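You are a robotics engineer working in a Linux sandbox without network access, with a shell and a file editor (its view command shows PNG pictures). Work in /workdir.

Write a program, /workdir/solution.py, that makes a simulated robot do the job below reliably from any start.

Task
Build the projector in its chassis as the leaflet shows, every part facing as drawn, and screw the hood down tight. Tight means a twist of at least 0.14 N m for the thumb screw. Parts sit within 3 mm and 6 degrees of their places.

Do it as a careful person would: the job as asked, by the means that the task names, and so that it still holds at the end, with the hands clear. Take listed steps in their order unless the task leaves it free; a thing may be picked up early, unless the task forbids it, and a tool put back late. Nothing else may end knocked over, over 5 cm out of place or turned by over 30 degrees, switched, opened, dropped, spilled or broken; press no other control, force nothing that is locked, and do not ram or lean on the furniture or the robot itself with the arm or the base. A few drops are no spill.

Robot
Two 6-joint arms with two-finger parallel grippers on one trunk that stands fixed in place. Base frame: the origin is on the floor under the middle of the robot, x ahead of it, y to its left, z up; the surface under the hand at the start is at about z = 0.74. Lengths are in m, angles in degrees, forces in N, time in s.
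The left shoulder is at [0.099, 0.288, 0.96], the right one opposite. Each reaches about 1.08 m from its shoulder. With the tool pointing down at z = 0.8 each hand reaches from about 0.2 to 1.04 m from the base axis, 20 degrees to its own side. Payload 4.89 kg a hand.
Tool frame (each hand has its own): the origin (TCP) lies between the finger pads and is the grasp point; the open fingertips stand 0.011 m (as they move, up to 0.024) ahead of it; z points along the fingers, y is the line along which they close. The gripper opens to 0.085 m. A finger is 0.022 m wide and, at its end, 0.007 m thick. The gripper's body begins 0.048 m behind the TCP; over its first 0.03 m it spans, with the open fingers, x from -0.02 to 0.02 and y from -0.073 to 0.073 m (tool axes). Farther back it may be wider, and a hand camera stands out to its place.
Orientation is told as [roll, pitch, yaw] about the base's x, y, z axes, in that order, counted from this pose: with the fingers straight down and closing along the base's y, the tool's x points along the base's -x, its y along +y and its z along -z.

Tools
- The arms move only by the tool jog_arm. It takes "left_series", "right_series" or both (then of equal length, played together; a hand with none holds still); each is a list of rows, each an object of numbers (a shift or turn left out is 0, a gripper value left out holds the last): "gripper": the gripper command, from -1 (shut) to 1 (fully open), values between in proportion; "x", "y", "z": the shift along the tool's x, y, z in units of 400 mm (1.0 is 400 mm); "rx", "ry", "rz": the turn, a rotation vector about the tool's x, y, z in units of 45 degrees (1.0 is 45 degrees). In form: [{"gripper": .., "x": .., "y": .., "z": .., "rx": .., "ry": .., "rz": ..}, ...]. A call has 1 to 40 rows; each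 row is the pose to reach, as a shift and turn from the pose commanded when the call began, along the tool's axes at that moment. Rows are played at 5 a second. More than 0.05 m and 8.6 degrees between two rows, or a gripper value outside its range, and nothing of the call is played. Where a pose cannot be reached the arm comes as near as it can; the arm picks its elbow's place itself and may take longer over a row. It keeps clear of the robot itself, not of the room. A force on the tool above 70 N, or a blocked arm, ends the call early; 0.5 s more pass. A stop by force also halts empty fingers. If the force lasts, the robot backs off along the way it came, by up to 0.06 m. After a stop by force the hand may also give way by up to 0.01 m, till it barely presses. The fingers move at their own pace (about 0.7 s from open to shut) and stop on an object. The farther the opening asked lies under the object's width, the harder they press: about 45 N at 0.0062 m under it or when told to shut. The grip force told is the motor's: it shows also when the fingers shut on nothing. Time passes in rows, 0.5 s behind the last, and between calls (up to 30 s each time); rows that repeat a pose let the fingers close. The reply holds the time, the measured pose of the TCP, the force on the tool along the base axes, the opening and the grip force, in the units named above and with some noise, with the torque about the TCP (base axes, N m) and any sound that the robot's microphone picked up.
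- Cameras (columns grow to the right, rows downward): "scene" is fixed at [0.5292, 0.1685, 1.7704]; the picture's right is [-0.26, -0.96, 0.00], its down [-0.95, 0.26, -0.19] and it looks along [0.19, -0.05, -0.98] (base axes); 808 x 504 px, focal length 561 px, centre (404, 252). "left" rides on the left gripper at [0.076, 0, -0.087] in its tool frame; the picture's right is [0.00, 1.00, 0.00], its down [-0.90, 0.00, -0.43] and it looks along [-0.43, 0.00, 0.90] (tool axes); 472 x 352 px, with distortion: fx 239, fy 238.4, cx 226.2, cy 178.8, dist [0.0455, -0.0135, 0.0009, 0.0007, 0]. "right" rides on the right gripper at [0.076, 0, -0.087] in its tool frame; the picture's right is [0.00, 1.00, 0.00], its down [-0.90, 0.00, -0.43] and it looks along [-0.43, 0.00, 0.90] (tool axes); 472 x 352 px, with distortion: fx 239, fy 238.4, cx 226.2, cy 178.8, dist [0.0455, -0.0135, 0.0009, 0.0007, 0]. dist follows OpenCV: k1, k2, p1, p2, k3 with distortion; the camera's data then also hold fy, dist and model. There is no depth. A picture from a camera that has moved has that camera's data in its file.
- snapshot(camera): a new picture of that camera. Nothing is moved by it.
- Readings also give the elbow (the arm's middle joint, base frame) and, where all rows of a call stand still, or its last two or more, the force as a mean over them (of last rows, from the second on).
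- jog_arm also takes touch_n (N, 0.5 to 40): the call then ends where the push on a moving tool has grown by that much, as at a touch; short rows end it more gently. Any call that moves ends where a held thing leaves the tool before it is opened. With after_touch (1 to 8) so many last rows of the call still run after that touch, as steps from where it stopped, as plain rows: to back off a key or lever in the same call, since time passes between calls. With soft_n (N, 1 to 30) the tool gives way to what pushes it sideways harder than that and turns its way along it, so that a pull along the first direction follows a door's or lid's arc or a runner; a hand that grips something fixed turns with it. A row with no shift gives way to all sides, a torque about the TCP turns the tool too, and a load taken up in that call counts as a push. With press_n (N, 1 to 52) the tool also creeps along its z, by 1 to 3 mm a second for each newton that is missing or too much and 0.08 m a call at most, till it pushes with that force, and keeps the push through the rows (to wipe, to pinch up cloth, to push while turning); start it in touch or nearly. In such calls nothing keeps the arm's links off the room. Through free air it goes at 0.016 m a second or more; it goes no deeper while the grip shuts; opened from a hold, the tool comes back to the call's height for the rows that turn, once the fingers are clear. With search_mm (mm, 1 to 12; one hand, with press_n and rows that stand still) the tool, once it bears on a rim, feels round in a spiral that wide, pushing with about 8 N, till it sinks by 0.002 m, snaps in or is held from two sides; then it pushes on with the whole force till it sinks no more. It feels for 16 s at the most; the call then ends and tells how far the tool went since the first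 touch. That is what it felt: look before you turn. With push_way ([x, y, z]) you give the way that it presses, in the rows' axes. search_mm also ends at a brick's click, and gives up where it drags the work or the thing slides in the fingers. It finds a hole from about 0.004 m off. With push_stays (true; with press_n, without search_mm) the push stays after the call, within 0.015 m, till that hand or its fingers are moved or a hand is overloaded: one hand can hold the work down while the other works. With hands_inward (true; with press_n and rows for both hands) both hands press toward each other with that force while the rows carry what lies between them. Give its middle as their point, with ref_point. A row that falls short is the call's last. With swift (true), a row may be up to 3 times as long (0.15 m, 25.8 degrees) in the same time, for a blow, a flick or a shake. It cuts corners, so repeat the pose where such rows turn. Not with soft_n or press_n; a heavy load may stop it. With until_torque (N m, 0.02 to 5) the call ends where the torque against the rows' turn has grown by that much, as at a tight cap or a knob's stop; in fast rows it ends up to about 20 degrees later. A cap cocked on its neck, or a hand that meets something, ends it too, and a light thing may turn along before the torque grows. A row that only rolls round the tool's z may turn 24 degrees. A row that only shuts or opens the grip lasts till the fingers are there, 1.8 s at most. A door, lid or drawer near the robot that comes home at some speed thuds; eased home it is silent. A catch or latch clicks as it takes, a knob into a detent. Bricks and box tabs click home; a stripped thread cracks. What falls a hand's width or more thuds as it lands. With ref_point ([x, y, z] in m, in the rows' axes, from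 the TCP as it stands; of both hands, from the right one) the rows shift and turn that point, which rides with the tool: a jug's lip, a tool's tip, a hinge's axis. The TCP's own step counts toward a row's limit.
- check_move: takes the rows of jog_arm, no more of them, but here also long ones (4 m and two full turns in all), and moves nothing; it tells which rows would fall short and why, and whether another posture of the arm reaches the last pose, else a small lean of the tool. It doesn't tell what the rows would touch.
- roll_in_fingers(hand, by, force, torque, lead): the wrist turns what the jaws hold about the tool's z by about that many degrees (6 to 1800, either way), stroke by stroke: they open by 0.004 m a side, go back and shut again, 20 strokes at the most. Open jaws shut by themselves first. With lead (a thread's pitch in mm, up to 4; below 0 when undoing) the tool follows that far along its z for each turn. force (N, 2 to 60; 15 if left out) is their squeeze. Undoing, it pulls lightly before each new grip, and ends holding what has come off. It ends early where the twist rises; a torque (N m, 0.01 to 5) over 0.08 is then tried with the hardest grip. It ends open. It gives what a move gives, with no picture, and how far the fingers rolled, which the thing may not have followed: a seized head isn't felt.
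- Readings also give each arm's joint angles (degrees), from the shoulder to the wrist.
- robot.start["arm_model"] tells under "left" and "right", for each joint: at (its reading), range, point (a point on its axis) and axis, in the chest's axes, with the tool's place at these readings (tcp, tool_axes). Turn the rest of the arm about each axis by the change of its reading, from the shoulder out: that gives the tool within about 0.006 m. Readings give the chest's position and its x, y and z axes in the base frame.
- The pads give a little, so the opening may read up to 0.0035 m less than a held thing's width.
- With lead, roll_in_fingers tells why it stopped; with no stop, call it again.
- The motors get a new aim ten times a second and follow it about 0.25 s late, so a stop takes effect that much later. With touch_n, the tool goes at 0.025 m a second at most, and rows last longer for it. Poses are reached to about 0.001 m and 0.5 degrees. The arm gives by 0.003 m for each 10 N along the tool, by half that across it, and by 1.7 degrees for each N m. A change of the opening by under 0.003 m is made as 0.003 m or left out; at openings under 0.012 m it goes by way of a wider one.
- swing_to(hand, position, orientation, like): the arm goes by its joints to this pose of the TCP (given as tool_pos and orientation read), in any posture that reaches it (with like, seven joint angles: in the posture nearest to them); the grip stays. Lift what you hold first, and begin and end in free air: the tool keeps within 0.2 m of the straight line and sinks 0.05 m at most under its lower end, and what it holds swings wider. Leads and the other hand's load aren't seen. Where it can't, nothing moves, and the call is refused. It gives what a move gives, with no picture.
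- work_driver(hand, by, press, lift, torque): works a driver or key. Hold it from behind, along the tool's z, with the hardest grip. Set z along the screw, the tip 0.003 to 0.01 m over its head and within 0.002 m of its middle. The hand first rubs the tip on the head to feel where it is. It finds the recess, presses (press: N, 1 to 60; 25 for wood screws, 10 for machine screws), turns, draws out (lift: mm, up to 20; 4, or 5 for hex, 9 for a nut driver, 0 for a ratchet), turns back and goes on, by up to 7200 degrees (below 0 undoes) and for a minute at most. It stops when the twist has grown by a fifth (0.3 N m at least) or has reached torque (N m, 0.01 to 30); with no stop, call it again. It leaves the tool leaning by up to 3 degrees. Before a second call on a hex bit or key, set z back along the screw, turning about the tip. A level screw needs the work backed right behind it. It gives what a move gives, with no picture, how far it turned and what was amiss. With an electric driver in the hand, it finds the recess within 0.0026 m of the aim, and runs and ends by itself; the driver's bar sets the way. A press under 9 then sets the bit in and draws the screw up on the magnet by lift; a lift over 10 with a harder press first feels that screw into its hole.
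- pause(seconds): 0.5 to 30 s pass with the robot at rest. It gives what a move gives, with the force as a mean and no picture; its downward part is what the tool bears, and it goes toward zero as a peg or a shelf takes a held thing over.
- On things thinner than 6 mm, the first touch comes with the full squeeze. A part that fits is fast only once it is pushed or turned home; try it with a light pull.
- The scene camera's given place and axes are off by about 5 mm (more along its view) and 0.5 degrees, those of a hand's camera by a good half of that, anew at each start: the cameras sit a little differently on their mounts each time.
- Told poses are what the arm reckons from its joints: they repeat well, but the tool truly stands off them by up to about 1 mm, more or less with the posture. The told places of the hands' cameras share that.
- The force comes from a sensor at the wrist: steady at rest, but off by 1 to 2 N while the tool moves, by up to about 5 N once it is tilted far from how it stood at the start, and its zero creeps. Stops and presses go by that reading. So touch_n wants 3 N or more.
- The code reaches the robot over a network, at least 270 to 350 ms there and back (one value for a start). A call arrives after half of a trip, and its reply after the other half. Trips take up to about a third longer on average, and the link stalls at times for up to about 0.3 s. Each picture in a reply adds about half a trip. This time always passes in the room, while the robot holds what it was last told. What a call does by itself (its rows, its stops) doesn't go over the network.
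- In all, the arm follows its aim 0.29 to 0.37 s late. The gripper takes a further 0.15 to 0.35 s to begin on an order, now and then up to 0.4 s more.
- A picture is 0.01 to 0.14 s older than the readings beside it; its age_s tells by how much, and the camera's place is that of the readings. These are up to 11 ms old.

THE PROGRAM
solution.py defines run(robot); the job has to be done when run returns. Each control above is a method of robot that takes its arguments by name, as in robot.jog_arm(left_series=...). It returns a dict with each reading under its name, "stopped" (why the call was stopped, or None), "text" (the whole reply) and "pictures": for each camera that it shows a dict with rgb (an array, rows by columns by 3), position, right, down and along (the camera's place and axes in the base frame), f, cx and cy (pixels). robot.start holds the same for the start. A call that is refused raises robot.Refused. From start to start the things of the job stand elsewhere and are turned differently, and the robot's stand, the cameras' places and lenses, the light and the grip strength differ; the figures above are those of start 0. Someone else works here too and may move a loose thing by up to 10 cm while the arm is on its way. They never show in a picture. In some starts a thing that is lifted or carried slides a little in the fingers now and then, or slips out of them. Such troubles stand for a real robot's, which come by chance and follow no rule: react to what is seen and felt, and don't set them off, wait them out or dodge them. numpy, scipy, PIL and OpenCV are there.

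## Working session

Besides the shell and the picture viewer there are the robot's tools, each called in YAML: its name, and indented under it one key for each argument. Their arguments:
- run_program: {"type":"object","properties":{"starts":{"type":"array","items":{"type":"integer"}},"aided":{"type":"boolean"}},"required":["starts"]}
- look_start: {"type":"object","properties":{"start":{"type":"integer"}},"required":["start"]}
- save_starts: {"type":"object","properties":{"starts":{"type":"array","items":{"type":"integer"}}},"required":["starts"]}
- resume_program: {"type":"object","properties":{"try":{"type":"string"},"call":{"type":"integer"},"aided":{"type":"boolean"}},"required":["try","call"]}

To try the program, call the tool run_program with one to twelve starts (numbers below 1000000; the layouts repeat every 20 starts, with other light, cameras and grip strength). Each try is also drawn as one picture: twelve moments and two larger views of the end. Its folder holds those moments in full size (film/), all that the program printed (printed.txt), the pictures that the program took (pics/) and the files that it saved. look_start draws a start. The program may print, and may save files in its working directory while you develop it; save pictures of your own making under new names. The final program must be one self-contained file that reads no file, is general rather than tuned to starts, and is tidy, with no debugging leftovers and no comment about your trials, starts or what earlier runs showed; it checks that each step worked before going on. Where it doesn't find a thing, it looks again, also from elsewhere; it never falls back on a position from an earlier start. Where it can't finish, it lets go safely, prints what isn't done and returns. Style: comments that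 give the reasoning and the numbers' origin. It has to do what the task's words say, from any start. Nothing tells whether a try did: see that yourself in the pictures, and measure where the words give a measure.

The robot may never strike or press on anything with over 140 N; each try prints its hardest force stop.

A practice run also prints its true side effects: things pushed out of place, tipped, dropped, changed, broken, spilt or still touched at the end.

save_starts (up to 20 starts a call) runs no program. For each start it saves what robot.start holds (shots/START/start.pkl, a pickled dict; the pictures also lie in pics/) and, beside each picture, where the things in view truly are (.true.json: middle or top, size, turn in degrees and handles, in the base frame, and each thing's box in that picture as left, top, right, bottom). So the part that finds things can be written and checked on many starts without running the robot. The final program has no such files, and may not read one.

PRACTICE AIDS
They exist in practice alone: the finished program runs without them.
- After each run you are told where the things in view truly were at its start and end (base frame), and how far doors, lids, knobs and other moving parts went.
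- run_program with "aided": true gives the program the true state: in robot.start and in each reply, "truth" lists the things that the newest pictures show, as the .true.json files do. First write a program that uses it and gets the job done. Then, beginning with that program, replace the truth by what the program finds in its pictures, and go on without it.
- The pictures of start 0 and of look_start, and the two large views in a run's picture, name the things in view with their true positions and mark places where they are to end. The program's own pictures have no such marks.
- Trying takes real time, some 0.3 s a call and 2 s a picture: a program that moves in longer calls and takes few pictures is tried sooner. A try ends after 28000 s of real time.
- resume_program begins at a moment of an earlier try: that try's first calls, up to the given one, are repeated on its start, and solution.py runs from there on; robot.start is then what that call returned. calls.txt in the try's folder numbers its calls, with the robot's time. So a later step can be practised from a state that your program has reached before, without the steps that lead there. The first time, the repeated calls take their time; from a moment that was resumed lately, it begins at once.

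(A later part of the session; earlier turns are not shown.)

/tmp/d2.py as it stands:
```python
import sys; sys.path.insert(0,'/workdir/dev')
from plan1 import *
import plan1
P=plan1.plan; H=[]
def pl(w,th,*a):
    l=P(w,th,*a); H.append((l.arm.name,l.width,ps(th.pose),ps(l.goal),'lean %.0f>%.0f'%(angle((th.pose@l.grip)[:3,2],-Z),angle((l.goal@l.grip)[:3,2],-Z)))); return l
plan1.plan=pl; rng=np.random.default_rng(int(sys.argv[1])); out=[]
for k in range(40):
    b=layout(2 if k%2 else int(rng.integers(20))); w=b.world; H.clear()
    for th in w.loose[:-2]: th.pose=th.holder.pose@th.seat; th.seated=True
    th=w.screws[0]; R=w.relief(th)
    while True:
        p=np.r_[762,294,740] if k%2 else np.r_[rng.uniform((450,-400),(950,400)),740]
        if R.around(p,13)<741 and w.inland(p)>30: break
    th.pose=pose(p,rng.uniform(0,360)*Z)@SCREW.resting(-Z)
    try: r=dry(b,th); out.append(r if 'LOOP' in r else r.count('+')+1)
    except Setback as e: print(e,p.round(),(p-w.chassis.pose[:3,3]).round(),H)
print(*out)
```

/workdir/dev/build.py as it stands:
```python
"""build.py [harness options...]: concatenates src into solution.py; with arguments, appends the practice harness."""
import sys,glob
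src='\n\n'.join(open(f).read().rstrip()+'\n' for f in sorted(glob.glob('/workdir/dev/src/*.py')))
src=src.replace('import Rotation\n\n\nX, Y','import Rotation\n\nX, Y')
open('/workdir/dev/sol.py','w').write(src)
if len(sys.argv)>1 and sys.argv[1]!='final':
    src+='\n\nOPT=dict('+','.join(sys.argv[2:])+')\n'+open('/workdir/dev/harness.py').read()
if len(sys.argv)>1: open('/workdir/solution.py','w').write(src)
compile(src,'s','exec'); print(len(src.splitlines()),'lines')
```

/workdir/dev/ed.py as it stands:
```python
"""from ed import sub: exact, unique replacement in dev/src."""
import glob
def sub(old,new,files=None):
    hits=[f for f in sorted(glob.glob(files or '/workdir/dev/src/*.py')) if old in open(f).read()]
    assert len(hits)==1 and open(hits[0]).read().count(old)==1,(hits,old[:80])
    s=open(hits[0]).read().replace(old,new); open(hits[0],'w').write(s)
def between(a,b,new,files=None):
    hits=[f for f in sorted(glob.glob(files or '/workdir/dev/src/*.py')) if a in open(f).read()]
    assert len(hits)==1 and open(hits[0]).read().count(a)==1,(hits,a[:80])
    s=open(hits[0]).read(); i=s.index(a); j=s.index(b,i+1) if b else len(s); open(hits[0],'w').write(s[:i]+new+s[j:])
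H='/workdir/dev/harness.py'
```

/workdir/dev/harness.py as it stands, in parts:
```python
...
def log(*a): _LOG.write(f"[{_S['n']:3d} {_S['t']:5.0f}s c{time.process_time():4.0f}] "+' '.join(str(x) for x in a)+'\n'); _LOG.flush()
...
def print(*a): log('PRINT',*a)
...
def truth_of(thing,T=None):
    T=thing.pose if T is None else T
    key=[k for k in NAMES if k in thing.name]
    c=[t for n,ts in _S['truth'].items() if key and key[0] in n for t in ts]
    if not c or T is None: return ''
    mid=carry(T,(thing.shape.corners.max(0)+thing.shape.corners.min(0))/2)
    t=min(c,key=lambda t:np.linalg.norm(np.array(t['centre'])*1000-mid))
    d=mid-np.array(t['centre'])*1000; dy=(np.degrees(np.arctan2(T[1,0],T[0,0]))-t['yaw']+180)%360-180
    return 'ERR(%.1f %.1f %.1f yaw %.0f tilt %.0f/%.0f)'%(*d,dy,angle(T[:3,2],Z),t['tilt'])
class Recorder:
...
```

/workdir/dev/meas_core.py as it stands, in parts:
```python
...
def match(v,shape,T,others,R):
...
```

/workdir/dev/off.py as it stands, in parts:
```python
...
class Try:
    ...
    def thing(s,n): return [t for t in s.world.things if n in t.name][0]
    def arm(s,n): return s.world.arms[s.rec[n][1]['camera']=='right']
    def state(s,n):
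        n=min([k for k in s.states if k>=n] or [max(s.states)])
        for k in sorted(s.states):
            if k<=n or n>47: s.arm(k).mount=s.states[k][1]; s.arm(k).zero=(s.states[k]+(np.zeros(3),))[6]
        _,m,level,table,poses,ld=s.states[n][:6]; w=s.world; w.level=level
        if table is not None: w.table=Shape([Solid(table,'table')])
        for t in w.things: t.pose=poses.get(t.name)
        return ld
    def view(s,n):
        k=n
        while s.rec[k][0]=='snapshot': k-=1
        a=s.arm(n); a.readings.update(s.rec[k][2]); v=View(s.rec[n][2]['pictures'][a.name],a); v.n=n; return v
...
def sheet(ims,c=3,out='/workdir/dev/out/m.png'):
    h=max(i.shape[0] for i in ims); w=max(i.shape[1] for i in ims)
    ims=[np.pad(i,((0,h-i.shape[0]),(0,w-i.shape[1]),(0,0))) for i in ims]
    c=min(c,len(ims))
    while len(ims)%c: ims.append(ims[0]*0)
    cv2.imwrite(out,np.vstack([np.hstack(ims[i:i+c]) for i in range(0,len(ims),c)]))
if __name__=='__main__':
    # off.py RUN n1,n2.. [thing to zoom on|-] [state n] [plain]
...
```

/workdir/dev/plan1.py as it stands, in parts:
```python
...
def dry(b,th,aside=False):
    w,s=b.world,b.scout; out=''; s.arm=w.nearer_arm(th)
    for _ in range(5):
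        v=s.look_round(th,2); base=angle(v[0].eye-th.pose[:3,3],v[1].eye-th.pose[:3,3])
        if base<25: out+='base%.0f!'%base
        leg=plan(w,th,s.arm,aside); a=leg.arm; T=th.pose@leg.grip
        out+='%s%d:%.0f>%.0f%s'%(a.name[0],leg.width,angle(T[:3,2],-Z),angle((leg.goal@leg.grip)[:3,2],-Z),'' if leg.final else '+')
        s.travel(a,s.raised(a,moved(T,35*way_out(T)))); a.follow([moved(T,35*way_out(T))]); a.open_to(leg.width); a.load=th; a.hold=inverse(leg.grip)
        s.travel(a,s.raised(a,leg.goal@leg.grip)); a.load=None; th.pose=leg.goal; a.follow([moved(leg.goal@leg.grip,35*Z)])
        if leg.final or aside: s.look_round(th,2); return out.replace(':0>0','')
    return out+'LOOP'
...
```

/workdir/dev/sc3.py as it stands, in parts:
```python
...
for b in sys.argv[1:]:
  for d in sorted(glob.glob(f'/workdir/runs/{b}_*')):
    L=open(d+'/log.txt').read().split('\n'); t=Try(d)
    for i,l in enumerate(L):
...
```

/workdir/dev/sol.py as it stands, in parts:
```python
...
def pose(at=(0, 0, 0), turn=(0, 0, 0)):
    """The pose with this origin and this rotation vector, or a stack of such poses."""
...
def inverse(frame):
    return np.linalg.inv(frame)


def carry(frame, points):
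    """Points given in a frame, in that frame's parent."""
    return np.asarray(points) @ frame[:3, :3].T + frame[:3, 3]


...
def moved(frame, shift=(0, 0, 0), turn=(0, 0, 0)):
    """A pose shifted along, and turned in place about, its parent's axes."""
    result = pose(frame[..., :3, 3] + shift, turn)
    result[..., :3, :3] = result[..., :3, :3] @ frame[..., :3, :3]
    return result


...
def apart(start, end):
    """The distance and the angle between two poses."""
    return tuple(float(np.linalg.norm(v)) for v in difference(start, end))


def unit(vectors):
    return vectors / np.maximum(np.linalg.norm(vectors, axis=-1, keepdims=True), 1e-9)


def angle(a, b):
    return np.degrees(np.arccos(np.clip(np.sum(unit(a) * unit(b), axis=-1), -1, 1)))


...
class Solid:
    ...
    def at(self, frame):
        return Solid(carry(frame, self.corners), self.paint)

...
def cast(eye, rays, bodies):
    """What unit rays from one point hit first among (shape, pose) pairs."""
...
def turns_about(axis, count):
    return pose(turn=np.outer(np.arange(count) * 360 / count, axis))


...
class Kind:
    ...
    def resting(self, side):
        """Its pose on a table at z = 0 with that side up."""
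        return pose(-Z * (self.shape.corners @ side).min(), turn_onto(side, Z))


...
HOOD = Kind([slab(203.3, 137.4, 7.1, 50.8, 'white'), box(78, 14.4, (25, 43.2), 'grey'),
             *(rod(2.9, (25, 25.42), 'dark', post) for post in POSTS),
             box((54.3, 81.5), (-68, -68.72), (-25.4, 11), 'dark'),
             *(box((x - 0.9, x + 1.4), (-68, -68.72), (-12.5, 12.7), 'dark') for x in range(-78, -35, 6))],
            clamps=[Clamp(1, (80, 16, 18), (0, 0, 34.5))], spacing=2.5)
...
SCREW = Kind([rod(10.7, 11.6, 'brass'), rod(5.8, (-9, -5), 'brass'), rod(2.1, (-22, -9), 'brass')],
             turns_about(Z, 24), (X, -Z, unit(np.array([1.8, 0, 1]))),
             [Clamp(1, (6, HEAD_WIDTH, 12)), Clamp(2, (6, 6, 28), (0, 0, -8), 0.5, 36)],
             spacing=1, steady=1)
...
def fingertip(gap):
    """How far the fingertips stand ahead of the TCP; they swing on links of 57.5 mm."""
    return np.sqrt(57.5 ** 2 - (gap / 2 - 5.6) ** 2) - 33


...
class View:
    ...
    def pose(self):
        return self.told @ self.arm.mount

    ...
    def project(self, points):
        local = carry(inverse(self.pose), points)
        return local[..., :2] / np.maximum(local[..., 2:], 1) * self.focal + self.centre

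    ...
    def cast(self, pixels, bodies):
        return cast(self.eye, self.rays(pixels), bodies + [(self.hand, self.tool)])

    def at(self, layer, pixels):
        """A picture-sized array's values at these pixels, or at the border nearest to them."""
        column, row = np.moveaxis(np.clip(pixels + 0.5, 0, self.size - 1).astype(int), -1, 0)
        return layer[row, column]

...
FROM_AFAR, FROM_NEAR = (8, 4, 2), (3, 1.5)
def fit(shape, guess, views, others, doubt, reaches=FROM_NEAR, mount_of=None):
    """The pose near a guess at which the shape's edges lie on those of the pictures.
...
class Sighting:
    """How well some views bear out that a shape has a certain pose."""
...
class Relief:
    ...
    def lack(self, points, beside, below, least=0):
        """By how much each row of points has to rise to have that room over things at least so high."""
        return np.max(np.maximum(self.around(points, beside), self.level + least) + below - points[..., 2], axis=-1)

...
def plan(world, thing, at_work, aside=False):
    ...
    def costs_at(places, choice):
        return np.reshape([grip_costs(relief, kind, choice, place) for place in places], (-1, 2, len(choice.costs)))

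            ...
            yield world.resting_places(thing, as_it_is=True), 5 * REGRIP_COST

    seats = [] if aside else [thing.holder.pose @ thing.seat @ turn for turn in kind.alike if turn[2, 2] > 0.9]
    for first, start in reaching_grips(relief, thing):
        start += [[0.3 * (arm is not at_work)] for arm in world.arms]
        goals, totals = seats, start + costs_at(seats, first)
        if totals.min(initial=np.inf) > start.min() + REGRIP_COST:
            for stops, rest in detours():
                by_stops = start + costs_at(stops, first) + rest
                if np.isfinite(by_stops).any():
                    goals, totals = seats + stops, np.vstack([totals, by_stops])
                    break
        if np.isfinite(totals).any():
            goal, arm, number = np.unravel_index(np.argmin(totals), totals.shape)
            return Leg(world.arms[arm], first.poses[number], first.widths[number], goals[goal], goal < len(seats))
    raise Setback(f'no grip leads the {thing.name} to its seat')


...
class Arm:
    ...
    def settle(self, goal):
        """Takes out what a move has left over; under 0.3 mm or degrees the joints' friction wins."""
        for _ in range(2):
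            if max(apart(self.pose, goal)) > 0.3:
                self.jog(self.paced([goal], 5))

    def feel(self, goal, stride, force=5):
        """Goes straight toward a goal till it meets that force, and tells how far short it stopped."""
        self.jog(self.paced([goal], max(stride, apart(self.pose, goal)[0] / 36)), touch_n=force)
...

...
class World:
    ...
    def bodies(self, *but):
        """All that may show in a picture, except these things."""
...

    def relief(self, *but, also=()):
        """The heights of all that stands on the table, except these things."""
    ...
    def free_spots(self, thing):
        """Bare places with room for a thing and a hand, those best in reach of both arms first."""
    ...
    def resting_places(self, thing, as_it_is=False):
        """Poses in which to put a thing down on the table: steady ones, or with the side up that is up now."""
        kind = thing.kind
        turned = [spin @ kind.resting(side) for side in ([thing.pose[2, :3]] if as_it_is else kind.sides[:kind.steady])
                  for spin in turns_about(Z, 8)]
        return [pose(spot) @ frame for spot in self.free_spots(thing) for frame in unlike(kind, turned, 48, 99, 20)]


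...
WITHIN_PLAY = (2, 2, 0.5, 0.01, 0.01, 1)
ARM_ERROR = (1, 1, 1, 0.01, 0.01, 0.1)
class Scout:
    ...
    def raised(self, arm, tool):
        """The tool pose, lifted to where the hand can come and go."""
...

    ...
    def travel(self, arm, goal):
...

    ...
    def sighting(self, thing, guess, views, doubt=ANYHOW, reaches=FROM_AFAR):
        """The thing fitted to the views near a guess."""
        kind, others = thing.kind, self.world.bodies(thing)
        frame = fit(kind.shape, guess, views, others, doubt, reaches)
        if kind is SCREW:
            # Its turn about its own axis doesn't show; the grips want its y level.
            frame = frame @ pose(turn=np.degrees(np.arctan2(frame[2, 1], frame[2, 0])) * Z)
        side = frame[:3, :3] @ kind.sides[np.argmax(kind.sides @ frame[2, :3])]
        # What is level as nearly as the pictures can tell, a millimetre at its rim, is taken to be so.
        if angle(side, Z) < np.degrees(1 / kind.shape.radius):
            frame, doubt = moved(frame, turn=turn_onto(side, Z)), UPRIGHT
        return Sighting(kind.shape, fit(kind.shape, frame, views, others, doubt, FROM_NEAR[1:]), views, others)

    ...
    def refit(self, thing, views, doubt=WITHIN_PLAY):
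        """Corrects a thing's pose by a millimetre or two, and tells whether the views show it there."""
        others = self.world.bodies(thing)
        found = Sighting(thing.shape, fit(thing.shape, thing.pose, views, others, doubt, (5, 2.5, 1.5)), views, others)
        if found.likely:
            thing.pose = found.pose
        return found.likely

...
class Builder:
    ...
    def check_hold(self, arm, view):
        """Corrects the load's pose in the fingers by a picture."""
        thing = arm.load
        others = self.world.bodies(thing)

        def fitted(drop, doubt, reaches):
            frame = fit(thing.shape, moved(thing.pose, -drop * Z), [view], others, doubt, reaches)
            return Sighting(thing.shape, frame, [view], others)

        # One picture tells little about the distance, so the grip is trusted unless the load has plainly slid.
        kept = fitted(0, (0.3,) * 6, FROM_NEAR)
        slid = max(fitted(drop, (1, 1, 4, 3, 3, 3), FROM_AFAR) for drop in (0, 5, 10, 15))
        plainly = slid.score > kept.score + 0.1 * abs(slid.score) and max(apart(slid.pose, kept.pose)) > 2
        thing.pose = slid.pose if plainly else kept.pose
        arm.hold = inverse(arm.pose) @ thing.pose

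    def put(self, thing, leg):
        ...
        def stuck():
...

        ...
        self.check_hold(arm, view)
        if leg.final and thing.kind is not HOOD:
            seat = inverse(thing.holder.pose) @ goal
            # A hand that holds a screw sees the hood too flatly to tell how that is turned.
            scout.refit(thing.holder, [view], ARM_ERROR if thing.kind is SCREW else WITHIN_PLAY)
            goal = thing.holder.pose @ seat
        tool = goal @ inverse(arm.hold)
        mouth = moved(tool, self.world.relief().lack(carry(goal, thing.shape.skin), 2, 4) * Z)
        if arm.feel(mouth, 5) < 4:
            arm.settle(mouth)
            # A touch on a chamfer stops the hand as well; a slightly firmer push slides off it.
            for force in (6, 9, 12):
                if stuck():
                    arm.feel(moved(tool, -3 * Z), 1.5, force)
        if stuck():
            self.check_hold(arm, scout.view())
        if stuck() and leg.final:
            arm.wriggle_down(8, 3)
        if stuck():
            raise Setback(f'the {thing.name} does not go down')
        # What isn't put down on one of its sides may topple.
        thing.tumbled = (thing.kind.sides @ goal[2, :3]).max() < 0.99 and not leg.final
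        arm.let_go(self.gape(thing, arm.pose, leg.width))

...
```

```bash
cd /workdir/dev; export OMP_NUM_THREADS=1; cat > /tmp/e8.py <<'EOF'
import sys; sys.path.insert(0,'/workdir/dev')
from ed import *
sub("""            # Its turn about its own axis doesn't show; the grips want its y level.
            frame = frame @ pose(turn=np.degrees(np.arctan2(frame[2, 1], frame[2, 0])) * Z)
""","""            # Its turn about its own axis doesn't show; the grips want its x up or, if it stands, ahead.
            x, y = frame[2 if abs(frame[2, 2]) < 0.95 else 0, :2]
            frame = frame @ pose(turn=np.degrees(np.arctan2(y, x)) * Z)
""")
between("        kind = thing.kind\n        turned = [spin",None,'''        kind = thing.kind
        sides = [thing.pose[2, :3]] if as_it_is else kind.sides[:kind.steady]
        return [pose(spot) @ spin @ kind.resting(side)
                for spot in self.free_spots(thing) for side in sides for spin in turns_about(Z, 8)]
''')
EOF
python /tmp/e8.py; python - <<'EOF'
s=open('/workdir/dev/plan1.py').read()
s=s.replace("    for _ in range(5):\n","    for _ in range(5):\n        if th.kind is SCREW: x,y=th.pose[2 if abs(th.pose[2,2])<.95 else 0,:2]; th.pose=th.pose@pose(turn=np.degrees(np.arctan2(y,x))*Z)\n")
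open('/workdir/dev/plan1.py','w').write(s)
EOF
cat > ho1.py <<'EOF'
"""ho1.py RUNS: how well the held thing shows, at the pose that the program settled on"""
from off import *
import re
from collections import defaultdict
R=defaultdict(list)
for b in sys.argv[1:]:
  for d in sorted(glob.glob(f'/workdir/runs/{b}_*')):
    t=Try(d)
    for l in open(d+'/log.txt'):
        m=re.match(r'\[ *(\d+).* hold \(([^)]*)\) ERR\(([^)]*)',l)
        if not m: continue
        n=int(m[1]); ld=t.state(n); v=t.view(n); th=t.named[ld]; r=[float(x) for x in m[2].replace('|',' ').split()]
        T=v.tool@moved(inverse(v.tool)@th.pose,r[:3],r[3:]); s=Sighting(th.shape,T,[v],t.world.bodies(th))
        R[ld.split()[-1] if 'fres' not in ld else 'fresnel'].append((round(s.share,2),round(s.votes,2),d[-11:].replace('_start',':').strip('/')+',%d'%n,m[3]))
for k,v in R.items(): print(k,len(v),[(float(a),float(b),c) for a,b,c,e in sorted(v)[:3]],'votes',[(float(b),c) for a,b,c,e in sorted(v,key=lambda x:x[1])[:2]])
EOF
python /tmp/d2.py 2 > /tmp/p1.txt 2>&1 & python ho1.py 017 018 019; wait; cat /tmp/p1.txt
```

```text
lamp 24 [(0.91, 0.17, '017:54,87'), (0.91, 0.27, '017:57,85'), (0.92, 0.21, '018:73,71')] votes [(0.17, '017:48,66'), (0.17, '017:51,87')]
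funnel 31 [(0.65, 0.79, '018:68,130'), (0.74, 0.86, '017:54,112'), (0.75, 0.79, '019:67,92')] votes [(0.62, '018:76,207'), (0.64, '017:51,117')]
fresnel 51 [(0.59, 0.59, '017:45,137'), (0.6, 0.69, '019:26,164'), (0.63, 0.38, '018:63,279')] votes [(0.21, '017:49,121'), (0.25, '018:76,234')]
panel 35 [(0.38, -0.6, '019:28,229'), (0.47, 0.08, '019:28,224'), (0.56, -0.31, '019:28,226')] votes [(-0.6, '019:28,229'), (-0.31, '019:28,226')]
mirror 27 [(0.61, 0.61, '018:79,190'), (0.65, 0.38, '018:63,362'), (0.75, 0.41, '018:66,261')] votes [(0.38, '018:63,362'), (0.41, '018:66,261')]
unit 25 [(0.36, 0.79, '017:57,232'), (0.43, 0.36, '018:73,373'), (0.51, 0.79, '019:67,367')] votes [(0.23, '019:32,338'), (0.36, '018:73,373')]
board 25 [(0.61, 0.48, '018:68,331'), (0.62, 0.6, '019:26,320'), (0.63, 0.44, '019:32,364')] votes [(0.41, '018:63,410'), (0.41, '019:70,354')]
fan 27 [(0.46, 0.78, '018:73,422'), (0.61, 0.78, '017:54,312'), (0.67, 0.8, '019:67,413')] votes [(0.39, '018:61,341'), (0.4, '018:60,439')]
hood 26 [(0.74, 0.91, '019:28,502'), (0.79, 0.87, '018:73,449'), (0.85, 0.9, '019:32,418')] votes [(0.82, '017:45,288'), (0.84, '018:66,366')]
screw 96 [(0.28, 0.76, '018:63,510'), (0.33, 0.44, '019:64,444'), (0.33, 0.79, '017:57,343')] votes [(-0.12, '019:67,493'), (0.23, '019:26,1002')]
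no grip leads the first thumb screw to its seat [762 294 740] [-18. 274.   0.] [('left', np.int64(22), '(762.0 294.0 745.8|-180.0 0.0 -0.0)', '(575.0 105.0 745.8|180.0 0.0 0.0)', 'lean 0>0')]
no grip leads the first thumb screw to its seat [ 814. -250.  740.] [  84. -270.    0.] [('right', np.int64(22), '(814.3 -249.7 745.8|180.0 0.0 -0.0)', '(530.0 15.0 745.8|180.0 0.0 -0.0)', 'lean 0>0')]
no grip leads the first thumb screw to its seat [762 294 740] [-18. 274.   0.] [('left', np.int64(22), '(762.0 294.0 745.8|180.0 0.0 0.0)', '(575.0 105.0 745.8|-0.0 -180.0 -0.0)', 'lean 0>0')]
no grip leads the first thumb screw to its seat [762 294 740] [-18. 274.   0.] [('left', np.int64(22), '(762.0 294.0 745.8|-180.0 -0.0 -0.0)', '(575.0 105.0 745.8|-0.0 -180.0 0.0)', 'lean 0>0')]
no grip leads the first thumb screw to its seat [762 294 740] [-18. 274.   0.] [('left', np.int64(22), '(762.0 294.0 745.8|180.0 0.0 -0.0)', '(575.0 105.0 745.8|-0.0 -180.0 -0.0)', 'lean 0>0')]
no grip leads the first thumb screw to its seat [ 797. -314.  740.] [ 117. -284.    0.] [('right', np.int64(22), '(796.9 -314.2 745.8|180.0 -0.0 -0.0)', '(515.0 0.0 745.8|180.0 0.0 -0.0)', 'lean 0>0')]
no grip leads the first thumb screw to its seat [762 294 740] [-18. 274.   0.] [('left', np.int64(22), '(762.0 294.0 745.8|180.0 0.0 -0.0)', '(575.0 105.0 745.8|-0.0 -180.0 -0.0)', 'lean 0>0')]
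no grip leads the first thumb screw to its seat [762 294 740] [-18. 274.   0.] [('left', np.int64(22), '(762.0 294.0 745.8|-180.0 -0.0 0.0)', '(575.0 105.0 745.8|-0.0 -180.0 0.0)', 'lean 0>0')]
no grip leads the first thumb screw to its seat [762 294 740] [-18. 274.   0.] [('left', np.int64(22), '(762.0 294.0 745.8|-180.0 0.0 0.0)', '(575.0 105.0 745.8|180.0 0.0 -0.0)', 'lean 0>0')]
no grip leads the first thumb screw to its seat [ 654. -243.  740.] [ -76. -163.    0.] [('right', np.int64(22), '(653.6 -243.1 745.8|180.0 0.0 -0.0)', '(560.0 0.0 745.8|-0.0 -180.0 -0.0)', 'lean 0>0')]
no grip leads the first thumb screw to its seat [762 294 740] [-18. 274.   0.] [('left', np.int64(22), '(762.0 294.0 745.8|180.0 0.0 -0.0)', '(575.0 105.0 745.8|-0.0 -180.0 -0.0)', 'lean 0>0')]
no grip leads the first thumb screw to its seat [ 506. -384.  740.] [-174. -354.    0.] [('right', np.int64(22), '(506.3 -384.1 745.8|-180.0 0.0 0.0)', '(515.0 0.0 745.8|-0.0 -180.0 0.0)', 'lean 0>0')]
no grip leads the first thumb screw to its seat [762 294 740] [-18. 274.   0.] [('left', np.int64(22), '(762.0 294.0 745.8|180.0 0.0 -0.0)', '(575.0 105.0 745.8|180.0 0.0 -0.0)', 'lean 0>0')]
no grip leads the first thumb screw to its seat [675.  -9. 740.] [-155.   21.    0.] [('right', np.int64(22), '(675.3 -9.2 745.8|-180.0 -0.0 -0.0)', '(635.0 0.0 745.8|180.0 0.0 0.0)', 'lean 0>0')]
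no grip leads the first thumb screw to its seat [762 294 740] [-18. 274.   0.] [('left', np.int64(22), '(762.0 294.0 745.8|-180.0 0.0 -0.0)', '(575.0 105.0 745.8|180.0 0.0 0.0)', 'lean 0>0')]
no grip leads the first thumb screw to its seat [762 294 740] [-18. 274.   0.] [('left', np.int64(22), '(762.0 294.0 745.8|180.0 0.0 -0.0)', '(575.0 105.0 745.8|-0.0 -180.0 -0.0)', 'lean 0>0')]
no grip leads the first thumb screw to its seat [762 294 740] [-18. 274.   0.] [('left', np.int64(22), '(762.0 294.0 745.8|-180.0 -0.0 0.0)', '(575.0 105.0 745.8|-0.0 -180.0 0.0)', 'lean 0>0')]
no grip leads the first thumb screw to its seat [ 598. -392.  740.] [-182. -362.    0.] [('right', np.int64(22), '(598.3 -392.2 745.8|-180.0 0.0 0.0)', '(575.0 0.0 745.8|-0.0 -180.0 0.0)', 'lean 0>0')]
no grip leads the first thumb screw to its seat [762 294 740] [-18. 274.   0.] [('left', np.int64(22), '(762.0 294.0 745.8|180.0 0.0 -0.0)', '(575.0 105.0 745.8|180.0 0.0 -0.0)', 'lean 0>0')]
no grip leads the first thumb screw to its seat [762 294 740] [-18. 274.   0.] [('left', np.int64(22), '(762.0 294.0 745.8|180.0 0.0 0.0)', '(575.0 105.0 745.8|180.0 0.0 0.0)', 'lean 0>0')]
no grip leads the first thumb screw to its seat [ 712. -395.  740.] [ -68. -365.    0.] [('right', np.int64(22), '(711.7 -394.6 745.8|180.0 0.0 -0.0)', '(575.0 0.0 745.8|-0.0 -180.0 -0.0)', 'lean 0>0')]
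no grip leads the first thumb screw to its seat [762 294 740] [-18. 274.   0.] [('left', np.int64(22), '(762.0 294.0 745.8|180.0 0.0 -0.0)', '(575.0 105.0 745.8|-0.0 -180.0 -0.0)', 'lean 0>0')]
no grip leads the first thumb screw to its seat [ 757. -172.  740.] [  27. -142.    0.] [('right', np.int64(22), '(756.7 -171.7 745.8|-180.0 0.0 0.0)', '(560.0 0.0 745.8|180.0 0.0 -0.0)', 'lean 0>0')]
no grip leads the first thumb screw to its seat [762 294 740] [-18. 274.   0.] [('left', np.int64(22), '(762.0 294.0 745.8|-180.0 0.0 0.0)', '(575.0 105.0 745.8|180.0 0.0 -0.0)', 'lean 0>0')]
no grip leads the first thumb screw to its seat [555.  50. 740.] [-175.   30.    0.] [('left', np.int64(22), '(554.5 50.4 745.8|-180.0 -0.0 0.0)', '(560.0 135.0 745.8|-0.0 -180.0 0.0)', 'lean 0>0')]
no grip leads the first thumb screw to its seat [762 294 740] [-18. 274.   0.] [('left', np.int64(22), '(762.0 294.0 745.8|180.0 0.0 -0.0)', '(575.0 105.0 745.8|180.0 0.0 -0.0)', 'lean 0>0')]
no grip leads the first thumb screw to its seat [762 294 740] [-18. 274.   0.] [('left', np.int64(22), '(762.0 294.0 745.8|-180.0 0.0 0.0)', '(575.0 105.0 745.8|-0.0 -180.0 0.0)', 'lean 0>0')]
no grip leads the first thumb screw to its seat [673. 244. 740.] [-57. 224.   0.] [('left', np.int64(22), '(673.3 243.7 745.8|-180.0 0.0 0.0)', '(560.0 135.0 745.8|-0.0 -180.0 0.0)', 'lean 0>0')]
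no grip leads the first thumb screw to its seat [762 294 740] [-18. 274.   0.] [('left', np.int64(22), '(762.0 294.0 745.8|-180.0 0.0 -0.0)', '(575.0 105.0 745.8|180.0 0.0 0.0)', 'lean 0>0')]
no grip leads the first thumb screw to its seat [ 934. -365.  740.] [ 154. -335.    0.] [('right', np.int64(22), '(933.8 -364.8 745.8|-180.0 -0.0 0.0)', '(575.0 0.0 745.8|180.0 0.0 -0.0)', 'lean 0>0')]
no grip leads the first thumb screw to its seat [762 294 740] [-18. 274.   0.] [('left', np.int64(22), '(762.0 294.0 745.8|-180.0 0.0 -0.0)', '(575.0 105.0 745.8|180.0 0.0 0.0)', 'lean 0>0')]
3 3 3 3 3 3 2 2 3
```

```bash
cd /workdir/dev; export OMP_NUM_THREADS=1; cp out/src_019/50_arm.py out/src_019/60_scout.py src/; cat > /tmp/e9.py <<'EOF'
import sys; sys.path.insert(0,'/workdir/dev')
from ed import *
sub("""                by_stops = start + costs_at(stops, first) + rest
                if np.isfinite(by_stops).any():
                    goals, totals = seats + stops, np.vstack([totals, by_stops])
""","""                # Poses that look alike have the same way on, but not the same way there.
                turned = [[stop @ turn for stop in stops] for turn in kind.alike]
                by_stops = np.vstack([start + costs_at(places, first) + rest for places in turned])
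                if np.isfinite(by_stops).any():
                    goals, totals = sum(turned, seats), np.vstack([totals, by_stops])
""")
EOF
python /tmp/e9.py; python build.py; time (python /tmp/d2.py 2 > /tmp/p1.txt 2>&1 & python /tmp/d2.py 1 > /tmp/p2.txt 2>&1; wait); tail -qn 4 /tmp/p1.txt /tmp/p2.txt | cut -c1-220; python zoom.py 019:28,224,panel 018:68,121,funnel 019:67,493,"first thumb" 017:57,232,"lens unit" 2>&1 | tail -3
```

```text
1926 lines
2 2 2 2 2 2 2 2 2 2 2 2 2 2 2 2 2 2 2 2 2 2 2 2 2 2 2 2 2 2 2 2 2 2 2 2 2 2 2 2
2 2 3 2 2 2 2 2 2 2 2 2 2 2 2 2 2 2 2 2 2 2 2 2 2 2 2 2 2 2 2 2 2 2 2 2 2 2 2 2
real	1m36.492s
user	3m7.477s
sys	0m1.387s
```

```bash
cd /workdir/dev; export OMP_NUM_THREADS=1; cat > /tmp/e10.py <<'EOF'
import sys; sys.path.insert(0,'/workdir/dev')
from ed import *
between("        def fitted(drop, doubt, reaches):","        plainly = ",'''        pads = arm.pose @ pose((fingertip(arm.gap) - 6) * Z)

        def fitted(guess, doubt, reaches):
            return Sighting(thing.shape, fit(thing.shape, guess, [view], others, doubt, reaches), [view], others)

        # One picture tells little about the distance, so the grip is trusted unless
        # the load has plainly slid down between the pads or swung about them.
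        kept = fitted(thing.pose, (0.3,) * 6, FROM_NEAR)
        guesses = ([moved(thing.pose, -drop * Z) for drop in (0, 5, 10, 15)]
                   + [pads @ pose(turn=swing * Y) @ inverse(pads) @ thing.pose for swing in range(-42, 43, 12)])
        slid = max(fitted(guess, (1, 1, 4, 3, 3, 3), FROM_AFAR) for guess in guesses)
''')
sub("""        others = self.world.bodies(thing)

        pads =""","""        others = self.world.bodies(thing)
        pads =""")
sub("""        if arm.feel(mouth, 5) < 4:
""","""        at_mouth = arm.feel(mouth, 5) < 4
        if at_mouth:
""")
sub("if stuck() and leg.final:","if stuck() and at_mouth and leg.final:")
EOF
python /tmp/e10.py; cat > ho2.py <<'EOF'
"""ho2.py RUNS: check_hold of the current source on recorded holds, where it differs from the logged one or was big"""
from off import *
import re
from multiprocessing import Pool
def one(d):
    t=Try(d); b=Builder(t); b.world=t.world
    for l in open(d+'/log.txt'):
        m=re.match(r'\[ *(\d+).* hold \(([^)]*)\) ERR\(([^)]*)',l)
        if not m: continue
        n=int(m[1]); ld=t.state(n); v=t.view(n); th=t.named[ld]; r=[float(x) for x in m[2].replace('|',' ').split()]
        T=v.tool@moved(inverse(v.tool)@th.pose,r[:3],r[3:]); v.arm.load=th; b.check_hold(v.arm,v); v.arm.load=None
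        e=np.array(m[3].split()[:3],float); mid=(th.shape.corners.max(0)+th.shape.corners.min(0))/2
        if max(apart(T,th.pose))>.5 or np.abs(r).max()>3: print(d[-11:],n,ld,'old',m[3],'| new',(e+carry(th.pose,mid)-carry(T,mid)).round(1),'tilt %.0f'%angle(th.pose[:3,2],Z),flush=True)
if __name__=='__main__': Pool(2).map(one,[d for b in sys.argv[1:] for d in sorted(glob.glob(f'/workdir/runs/{b}_*'))],1)
EOF
python ho2.py 014 017 018 019
```

```text
014_start11 142 first fresnel lens old -0.8 0.6 -4.7 yaw 180 tilt 2/0 | new [-0.8  0.6 -4.7] tilt 2
014_start11 223 mirror old 0.0 -0.1 1.0 yaw -0 tilt 0/0 | new [1.3 1.  3. ] tilt 16
014_start18 341 first thumb screw old -0.9 -0.3 0.7 yaw 8 tilt 0/3 | new [ 0.3 -0.   0.3] tilt 4
014_start18 367 second thumb screw old -0.3 1.3 1.2 yaw -3 tilt 2/1 | new [-0.9  0.8  0.7] tilt 0
/014_start9 196 mirror old -0.5 -1.1 1.4 yaw 0 tilt 0/0 | new [-1.5 -1.9  8. ] tilt 18
/014_start9 253 board old -0.2 -0.1 2.4 yaw 0 tilt 0/0 | new [-0.2 -0.3  3.1] tilt 3
/014_start9 334 first thumb screw old -1.1 -0.6 1.1 yaw 129 tilt 90/89 | new [-0.6 -0.5  2. ] tilt 86
017_start45 64 lamp old 0.6 -1.6 2.7 yaw 0 tilt 1/1 | new [ 0.6 -1.5  2.7] tilt 1
017_start45 88 funnel old 0.1 -0.2 4.3 yaw -0 tilt 1/0 | new [0.  0.1 6.3] tilt 0
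017_start42 139 second fresnel lens old -0.7 0.7 0.3 yaw -180 tilt 1/0 | new [-0.7  0.7  0.5] tilt 1
017_start45 137 second fresnel lens old 0.3 0.5 2.1 yaw -179 tilt 5/1 | new [0.4 0.7 2.9] tilt 0
017_start42 235 board old -0.5 0.1 -0.6 yaw -0 tilt 1/0 | new [-0.5  0.1 -0.6] tilt 1
017_start45 234 board old 1.4 -0.4 1.6 yaw -0 tilt 1/0 | new [ 1.4 -0.4  1.6] tilt 1
017_start45 360 second thumb screw old -1.0 -0.0 1.4 yaw -11 tilt 0/1 | new [-0.2 -0.8  3.8] tilt 6
017_start49 194 mirror old -0.0 0.2 0.9 yaw 0 tilt 0/0 | new [ 0.8  1.2 -1.9] tilt 5
017_start48 325 first thumb screw old -0.2 1.4 0.6 yaw 18 tilt 90/90 | new [0.3 1.3 0.1] tilt 86
017_start49 330 first thumb screw old 1.5 1.3 -0.1 yaw -46 tilt 90/90 | new [ 1.9  1.3 -1. ] tilt 86
017_start49 376 second thumb screw old 0.0 -0.9 -0.9 yaw -0 tilt 0/1 | new [2.1 1.2 3.4] tilt 17
017_start51 140 first fresnel lens old 0.5 0.4 -6.4 yaw -180 tilt 1/0 | new [ 0.5  0.4 -6.4] tilt 1
017_start51 220 mirror old -0.8 -0.5 0.8 yaw -0 tilt 0/0 | new [ 0.4 -0.   3.2] tilt 6
017_start51 276 board old -0.8 0.0 1.8 yaw -0 tilt 0/0 | new [-0.8 -0.9  2. ] tilt 17
017_start54 218 mirror old 0.2 -0.7 -0.7 yaw -0 tilt 0/0 | new [3.  2.5 5.3] tilt 13
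017_start54 238 mirror old -1.2 -1.5 -0.2 yaw 0 tilt 5/5 | new [-1.3 -1.4  0.2] tilt 5
017_start54 312 fan old -0.7 -1.5 0.5 yaw 180 tilt 2/0 | new [-0.9 -2.1  0.9] tilt 0
017_start72 67 second thumb screw old 0.4 -0.4 0.9 yaw -101 tilt 90/90 | new [ 0.2 -0.1  0.7] tilt 85
017_start57 232 lens unit old 1.3 0.5 3.0 yaw -0 tilt 0/3 | new [0.7 0.9 1.1] tilt 2
017_start57 318 hood old 0.1 0.8 0.2 yaw 0 tilt 0/0 | new [0.1 0.6 0.2] tilt 0
018_start60 343 mirror old 0.0 0.8 0.1 yaw 0 tilt 0/180 | new [ 3.4 -2.5  4.2] tilt 15
018_start60 413 board old 0.3 -0.0 -0.7 yaw 0 tilt 1/2 | new [ 0.3 -0.  -0.7] tilt 1
018_start60 439 fan old -0.1 -0.1 -2.3 yaw -0 tilt 0/0 | new [-0.1 -0.1 -2.3] tilt 0
018_start66 416 second thumb screw old -0.5 0.8 2.3 yaw -0 tilt 0/0 | new [1.4 2.7 5.2] tilt 17
018_start68 121 funnel old -4.2 -6.4 2.3 yaw -3 tilt 19/17 | new [-2.8 -4.4  2.4] tilt 20
018_start68 130 funnel old -4.1 -6.1 4.0 yaw -3 tilt 0/1 | new [-1.6 -3.   3.2] tilt 3
018_start68 140 funnel old -1.2 -1.2 0.9 yaw 3 tilt 90/90 | new [-1.2 -1.2  0.9] tilt 90
018_start73 225 first fresnel lens old 1.2 -0.7 1.3 yaw -0 tilt 0/0 | new [0.8 0.1 1.1] tilt 5
018_start73 318 picture panel old 0.6 -0.5 1.8 yaw -0 tilt 3/2 | new [ 0.6 -0.4  1.7] tilt 3
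018_start73 347 mirror old 1.0 -0.6 -4.9 yaw 0 tilt 0/4 | new [ 1.6 -0.5  6.7] tilt 5
018_start68 247 picture panel old -0.2 1.4 2.5 yaw -180 tilt 5/4 | new [-0.2  1.1  2.2] tilt 5
018_start68 407 first thumb screw old 0.1 -0.7 0.6 yaw 1 tilt 90/90 | new [ 0.2 -0.5 -0.1] tilt 86
018_start79 163 picture panel old 0.4 -1.1 5.2 yaw 0 tilt 4/0 | new [ 0.4 -1.2  1.6] tilt 1
018_start79 170 picture panel old 0.3 -0.6 2.0 yaw 0 tilt 3/3 | new [ 0.3 -1.3  2.5] tilt 6
018_start79 190 mirror old 0.3 -1.0 2.3 yaw 0 tilt 0/0 | new [-3.  -4.1 -1.8] tilt 41
018_start76 434 first thumb screw old -0.6 0.7 0.2 yaw -23 tilt 90/90 | new [-0.6  0.7 -0.1] tilt 86
019_start26 140 first fresnel lens old -0.6 0.1 1.8 yaw 0 tilt 0/0 | new [-0.6  0.2  2. ] tilt 1
019_start28 224 picture panel old -0.3 9.9 -0.7 yaw -1 tilt 0/25 | new [-0.8 -0.3 -0.4] tilt 24
019_start28 226 picture panel old 1.0 11.4 -1.7 yaw -2 tilt 3/30 | new [-0.7  1.   1.7] tilt 31
019_start28 229 picture panel old -15.9 -13.9 -15.8 yaw 13 tilt 2/87 | new [-5.8 -3.4 -6.2] tilt 49
019_start28 404 lens unit old -0.5 -0.2 1.5 yaw -0 tilt 0/0 | new [-0.3 -0.2  0.7] tilt 6
019_start26 604 first thumb screw old -0.7 0.5 1.0 yaw -28 tilt 180/180 | new [-0.4  0.1  0.6] tilt 176
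019_start26 662 first thumb screw old -0.9 0.5 1.0 yaw 96 tilt 180/179 | new [-0.8 -0.2  0.3] tilt 176
019_start26 681 first thumb screw old 0.4 0.4 -0.2 yaw 143 tilt 178/179 | new [0.  0.3 0.2] tilt 176
019_start26 720 first thumb screw old -0.1 0.2 1.0 yaw 161 tilt 180/180 | new [-0.3 -0.5 -0.4] tilt 176
019_start26 739 first thumb screw old -1.0 -0.5 0.3 yaw -28 tilt 178/180 | new [-1.2 -0.6  0.7] tilt 176
019_start26 846 first thumb screw old -0.4 0.5 -1.5 yaw -41 tilt 179/180 | new [ 0.1  0.1 -0.6] tilt 177
019_start26 886 first thumb screw old 0.9 0.2 -2.6 yaw -168 tilt 178/180 | new [ 0.1 -0.3 -1.1] tilt 176
019_start26 945 first thumb screw old -0.6 1.1 0.2 yaw -0 tilt 180/178 | new [-0.3  0.8 -0.4] tilt 176
019_start26 964 first thumb screw old -0.1 0.9 0.1 yaw -12 tilt 180/180 | new [ 0.3  0.2 -0.8] tilt 176
019_start32 272 mirror old -0.4 -2.0 -9.8 yaw -1 tilt 1/2 | new [-0.4 -2.  -9.8] tilt 1
019_start34 96 lamp old 1.1 -0.7 1.9 yaw -0 tilt 1/0 | new [ 1.1 -0.7  1.9] tilt 1
019_start34 364 mirror old 1.2 -1.1 1.6 yaw 0 tilt 0/0 | new [2.3 0.2 3.4] tilt 6
019_start34 495 first thumb screw old -2.2 0.1 3.0 yaw -78 tilt 2/4 | new [-1.6 -0.3  3. ] tilt 4
019_start67 277 picture panel old -0.8 0.6 0.4 yaw -0 tilt 90/90 | new [-0.8  0.6  0.4] tilt 90
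019_start67 297 picture panel old -0.4 0.3 -1.0 yaw 0 tilt 0/180 | new [-0.  -0.1 -1.9] tilt 7
019_start64 291 board old -0.2 -0.9 -8.1 yaw -0 tilt 90/91 | new [-0.2 -2.9  0.4] tilt 90
019_start64 308 board old -0.3 -0.0 -0.5 yaw -0 tilt 0/0 | new [-0.6 -2.1  3.3] tilt 17
019_start67 442 hood old -0.7 0.1 0.4 yaw 0 tilt 0/0 | new [-0.7  0.1  0.4] tilt 0
019_start67 493 second thumb screw old -1.6 -0.5 -3.2 yaw -1 tilt 0/1 | new [-2.1 -1.1 -0.4] tilt 3
019_start70 302 mirror old 0.6 -0.1 0.5 yaw 0 tilt 0/0 | new [ 1.3  0.9 -1.3] tilt 6
019_start70 434 first thumb screw old 0.8 0.6 0.6 yaw 5 tilt 90/90 | new [ 1.3  0.5 -0.8] tilt 84
```

```bash
cd /workdir/dev; export OMP_NUM_THREADS=1; cat > /tmp/e11.py <<'EOF'
import sys; sys.path.insert(0,'/workdir/dev')
from ed import *
between("        pads = arm.pose @ pose((fingertip","        plainly = ",'''
        def fitted(guess, doubt=(1, 1, 4, 3, 3, 3), reaches=FROM_AFAR):
            return Sighting(thing.shape, fit(thing.shape, guess, [view], others, doubt, reaches), [view], others)

        # One picture tells little about the distance, so the grip is trusted unless the load has plainly slid.
        kept = fitted(thing.pose, (0.3,) * 6, FROM_NEAR)
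        slid = max(fitted(moved(thing.pose, -drop * Z)) for drop in (0, 5, 10, 15))
        if max(kept.votes, slid.votes) < 0.1:
            # Not even its colours are in place: it has swung about the pads.
            pads = arm.pose @ pose((fingertip(arm.gap) - 6) * Z)
            slid = max(map(fitted, pads @ turns_about(Y, 30) @ inverse(pads) @ thing.pose))
''')
between("        scout.travel(arm, scout.raised(arm, goal @ inverse(arm.hold)))","        if stuck():\n            self.check_hold",'''        planned = goal @ inverse(arm.hold)
        scout.travel(arm, scout.raised(arm, planned))
        # Load and seat show in one picture, so the camera's errors cancel.
        view = scout.view()
        self.check_hold(arm, view)
        if leg.final and thing.kind is not HOOD:
            seat = inverse(thing.holder.pose) @ goal
            # A hand that holds a screw sees the hood too flatly to tell how that is turned.
            scout.refit(thing.holder, [view], ARM_ERROR if thing.kind is SCREW else WITHIN_PLAY)
            goal = thing.holder.pose @ seat
        tool = goal @ inverse(arm.hold)
        mouth = moved(tool, self.world.relief().lack(carry(goal, thing.shape.skin), 2, 4) * Z)
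        # Whether the load has slid or not, it stands before the hand is this low.
        bottom = moved(tool, (min(planned[2, 3] - tool[2, 3], 0) - 3) * Z)
        at_mouth = arm.feel(mouth, 5) < 4
        if at_mouth:
            arm.settle(mouth)
            # A touch on a chamfer stops the hand as well; a slightly firmer push slides off it.
            for force in (6, 9, 12):
                arm.feel(bottom, 1.5, force)
                if not stuck():
                    break
''')
EOF
python /tmp/e11.py; python build.py;  sed -n '/def check_hold/,/def put_back/p' src/70_builder.py; python ho2.py 019 | grep -v "| new.*NEVER" | awk '{print}' | cut -c1-140 | grep -E "start28|start67"
```

```text
1934 lines
    def check_hold(self, arm, view):
        """Corrects the load's pose in the fingers by a picture."""
        thing = arm.load
        others = self.world.bodies(thing)

        def fitted(guess, doubt=(1, 1, 4, 3, 3, 3), reaches=FROM_AFAR):
            return Sighting(thing.shape, fit(thing.shape, guess, [view], others, doubt, reaches), [view], others)

        # One picture tells little about the distance, so the grip is trusted unless the load has plainly slid.
        kept = fitted(thing.pose, (0.3,) * 6, FROM_NEAR)
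        slid = max(fitted(moved(thing.pose, -drop * Z)) for drop in (0, 5, 10, 15))
        if max(kept.votes, slid.votes) < 0.1:
            # Not even its colours are in place: it has swung about the pads.
            pads = arm.pose @ pose((fingertip(arm.gap) - 6) * Z)
            slid = max(map(fitted, pads @ turns_about(Y, 30) @ inverse(pads) @ thing.pose))
        plainly = slid.score > kept.score + 0.1 * abs(slid.score) and max(apart(slid.pose, kept.pose)) > 2
        thing.pose = slid.pose if plainly else kept.pose
        arm.hold = inverse(arm.pose) @ thing.pose

    def put(self, thing, leg):
        """Carries the load to the leg's goal, lowers it till it stands, and lets go."""
        arm, scout, goal = leg.arm, self.scout, leg.goal

        def stuck():
            return thing.pose[2, 3] > goal[2, 3] + (IN_SEAT if leg.final else ON_TABLE)

        planned = goal @ inverse(arm.hold)
        scout.travel(arm, scout.raised(arm, planned))
        # Load and seat show in one picture, so the camera's errors cancel.
        view = scout.view()
        self.check_hold(arm, view)
        if leg.final and thing.kind is not HOOD:
            seat = inverse(thing.holder.pose) @ goal
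            # A hand that holds a screw sees the hood too flatly to tell how that is turned.
            scout.refit(thing.holder, [view], ARM_ERROR if thing.kind is SCREW else WITHIN_PLAY)
            goal = thing.holder.pose @ seat
        tool = goal @ inverse(arm.hold)
        mouth = moved(tool, self.world.relief().lack(carry(goal, thing.shape.skin), 2, 4) * Z)
        # Whether the load has slid or not, it stands before the hand is this low.
        bottom = moved(tool, (min(planned[2, 3] - tool[2, 3], 0) - 3) * Z)
        at_mouth = arm.feel(mouth, 5) < 4
        if at_mouth:
            arm.settle(mouth)
            # A touch on a chamfer stops the hand as well; a slightly firmer push slides off it.
            for force in (6, 9, 12):
                arm.feel(bottom, 1.5, force)
                if not stuck():
                    break
        if stuck():
            self.check_hold(arm, scout.view())
        if stuck() and at_mouth and leg.final:
            arm.wriggle_down(8, 3)
        if stuck():
            raise Setback(f'the {thing.name} does not go down')
        # What isn't put down on one of its sides may topple.
        thing.tumbled = (thing.kind.sides @ goal[2, :3]).max() < 0.99 and not leg.final
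        arm.let_go(self.gape(thing, arm.pose, leg.width))

    def put_back(self, thing):
019_start28 226 picture panel old 1.0 11.4 -1.7 yaw -2 tilt 3/30 | new [-0.7  2.4  2.9] tilt 31
019_start28 229 picture panel old -15.9 -13.9 -15.8 yaw 13 tilt 2/87 | new [-1.   0.1  1.5] tilt 87
019_start67 277 picture panel old -0.8 0.6 0.4 yaw -0 tilt 90/90 | new [-0.8  0.6  0.4] tilt 90
019_start67 442 hood old -0.7 0.1 0.4 yaw 0 tilt 0/0 | new [-0.7  0.1  0.4] tilt 0
019_start67 493 second thumb screw old -1.6 -0.5 -3.2 yaw -1 tilt 0/1 | new [-2.1 -0.3 -0.8] tilt 0
```

```bash
cd /workdir/dev; export OMP_NUM_THREADS=1; cat > /tmp/e12.py <<'EOF'
import sys; sys.path.insert(0,'/workdir/dev')
from ed import *
between("        if max(kept.votes, slid.votes) < 0.1:","        arm.hold = inverse(arm.pose) @ thing.pose",'''        plainly = slid.score > kept.score + 0.1 * abs(slid.score) and max(apart(slid.pose, kept.pose)) > 2
        found = slid if plainly else kept
        if found.votes < 0.1:
            # If not even its colours are in place, it has swung about the pads.
            pads = arm.pose @ pose((fingertip(arm.gap) - 6) * Z)
            found = max(found, *map(fitted, pads @ turns_about(Y, 30) @ inverse(pads) @ thing.pose))
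        thing.pose = found.pose
''')
EOF
python /tmp/e12.py; python ho2.py 019 | cut -c1-140 | grep -E "start28|start67"; cat > lf.py <<'EOF'
"""Rectified leaflet from the best recorded views of tries."""
from off import *
ims=[]
for run in sys.argv[2:]:
    t=Try(run); t.state(200); L=t.world.leaflet.pose; s=float(sys.argv[1])
    u,v=np.meshgrid(np.arange(-210,210,1/s),np.arange(268,0,-1/s)); P=carry(L,np.stack([u,-96+v*48/268,v*264/268],-1)); nrm=L[:3,:3]@unit(np.array([0,-264,48]))
    best=np.zeros(u.shape); out=np.zeros(u.shape+(3,),'f4')
    for n in sorted(t.states):
        if n<25: continue
        t.state(max(n,60)); w=t.view(n); px=w.project(P); d=np.linalg.norm(P-w.eye,axis=-1)
        q=(unit(w.eye-P)@nrm).clip(0)**.7/d*(w.at(w.clear,px)>d)*(carry(inverse(w.pose),P)[...,2]>20)*(t.states[n][5]!='hood')
        m=q>best*1.1
        if m.sum()<3000: continue
        idx=np.flatnonzero(m); h=cast(w.eye,unit(P.reshape(-1,3)[idx]-w.eye),[(x.shape,x.pose) for x in t.world.loose if x.pose is not None]); m.flat[idx[h.distance<d.flat[idx]]]=False
        out[m]=cv2.remap(w.rgb,px.astype('f4'),None,cv2.INTER_CUBIC)[m]; best[m]=q[m]
    ims.append(out[...,::-1].clip(0,255).astype('u1'))
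sheet(ims,2)
EOF
python lf.py 3.2 017:51
```

```text
019_start28 224 picture panel old -0.3 9.9 -0.7 yaw -1 tilt 0/25 | new [-0.8  0.9  0.6] tilt 25
019_start28 226 picture panel old 1.0 11.4 -1.7 yaw -2 tilt 3/30 | new [-0.7  2.4  2.9] tilt 31
019_start28 229 picture panel old -15.9 -13.9 -15.8 yaw 13 tilt 2/87 | new [-1.   0.1  1.5] tilt 87
019_start67 277 picture panel old -0.8 0.6 0.4 yaw -0 tilt 90/90 | new [-0.8  0.6  0.4] tilt 90
019_start67 442 hood old -0.7 0.1 0.4 yaw 0 tilt 0/0 | new [-0.7  0.1  0.4] tilt 0
```

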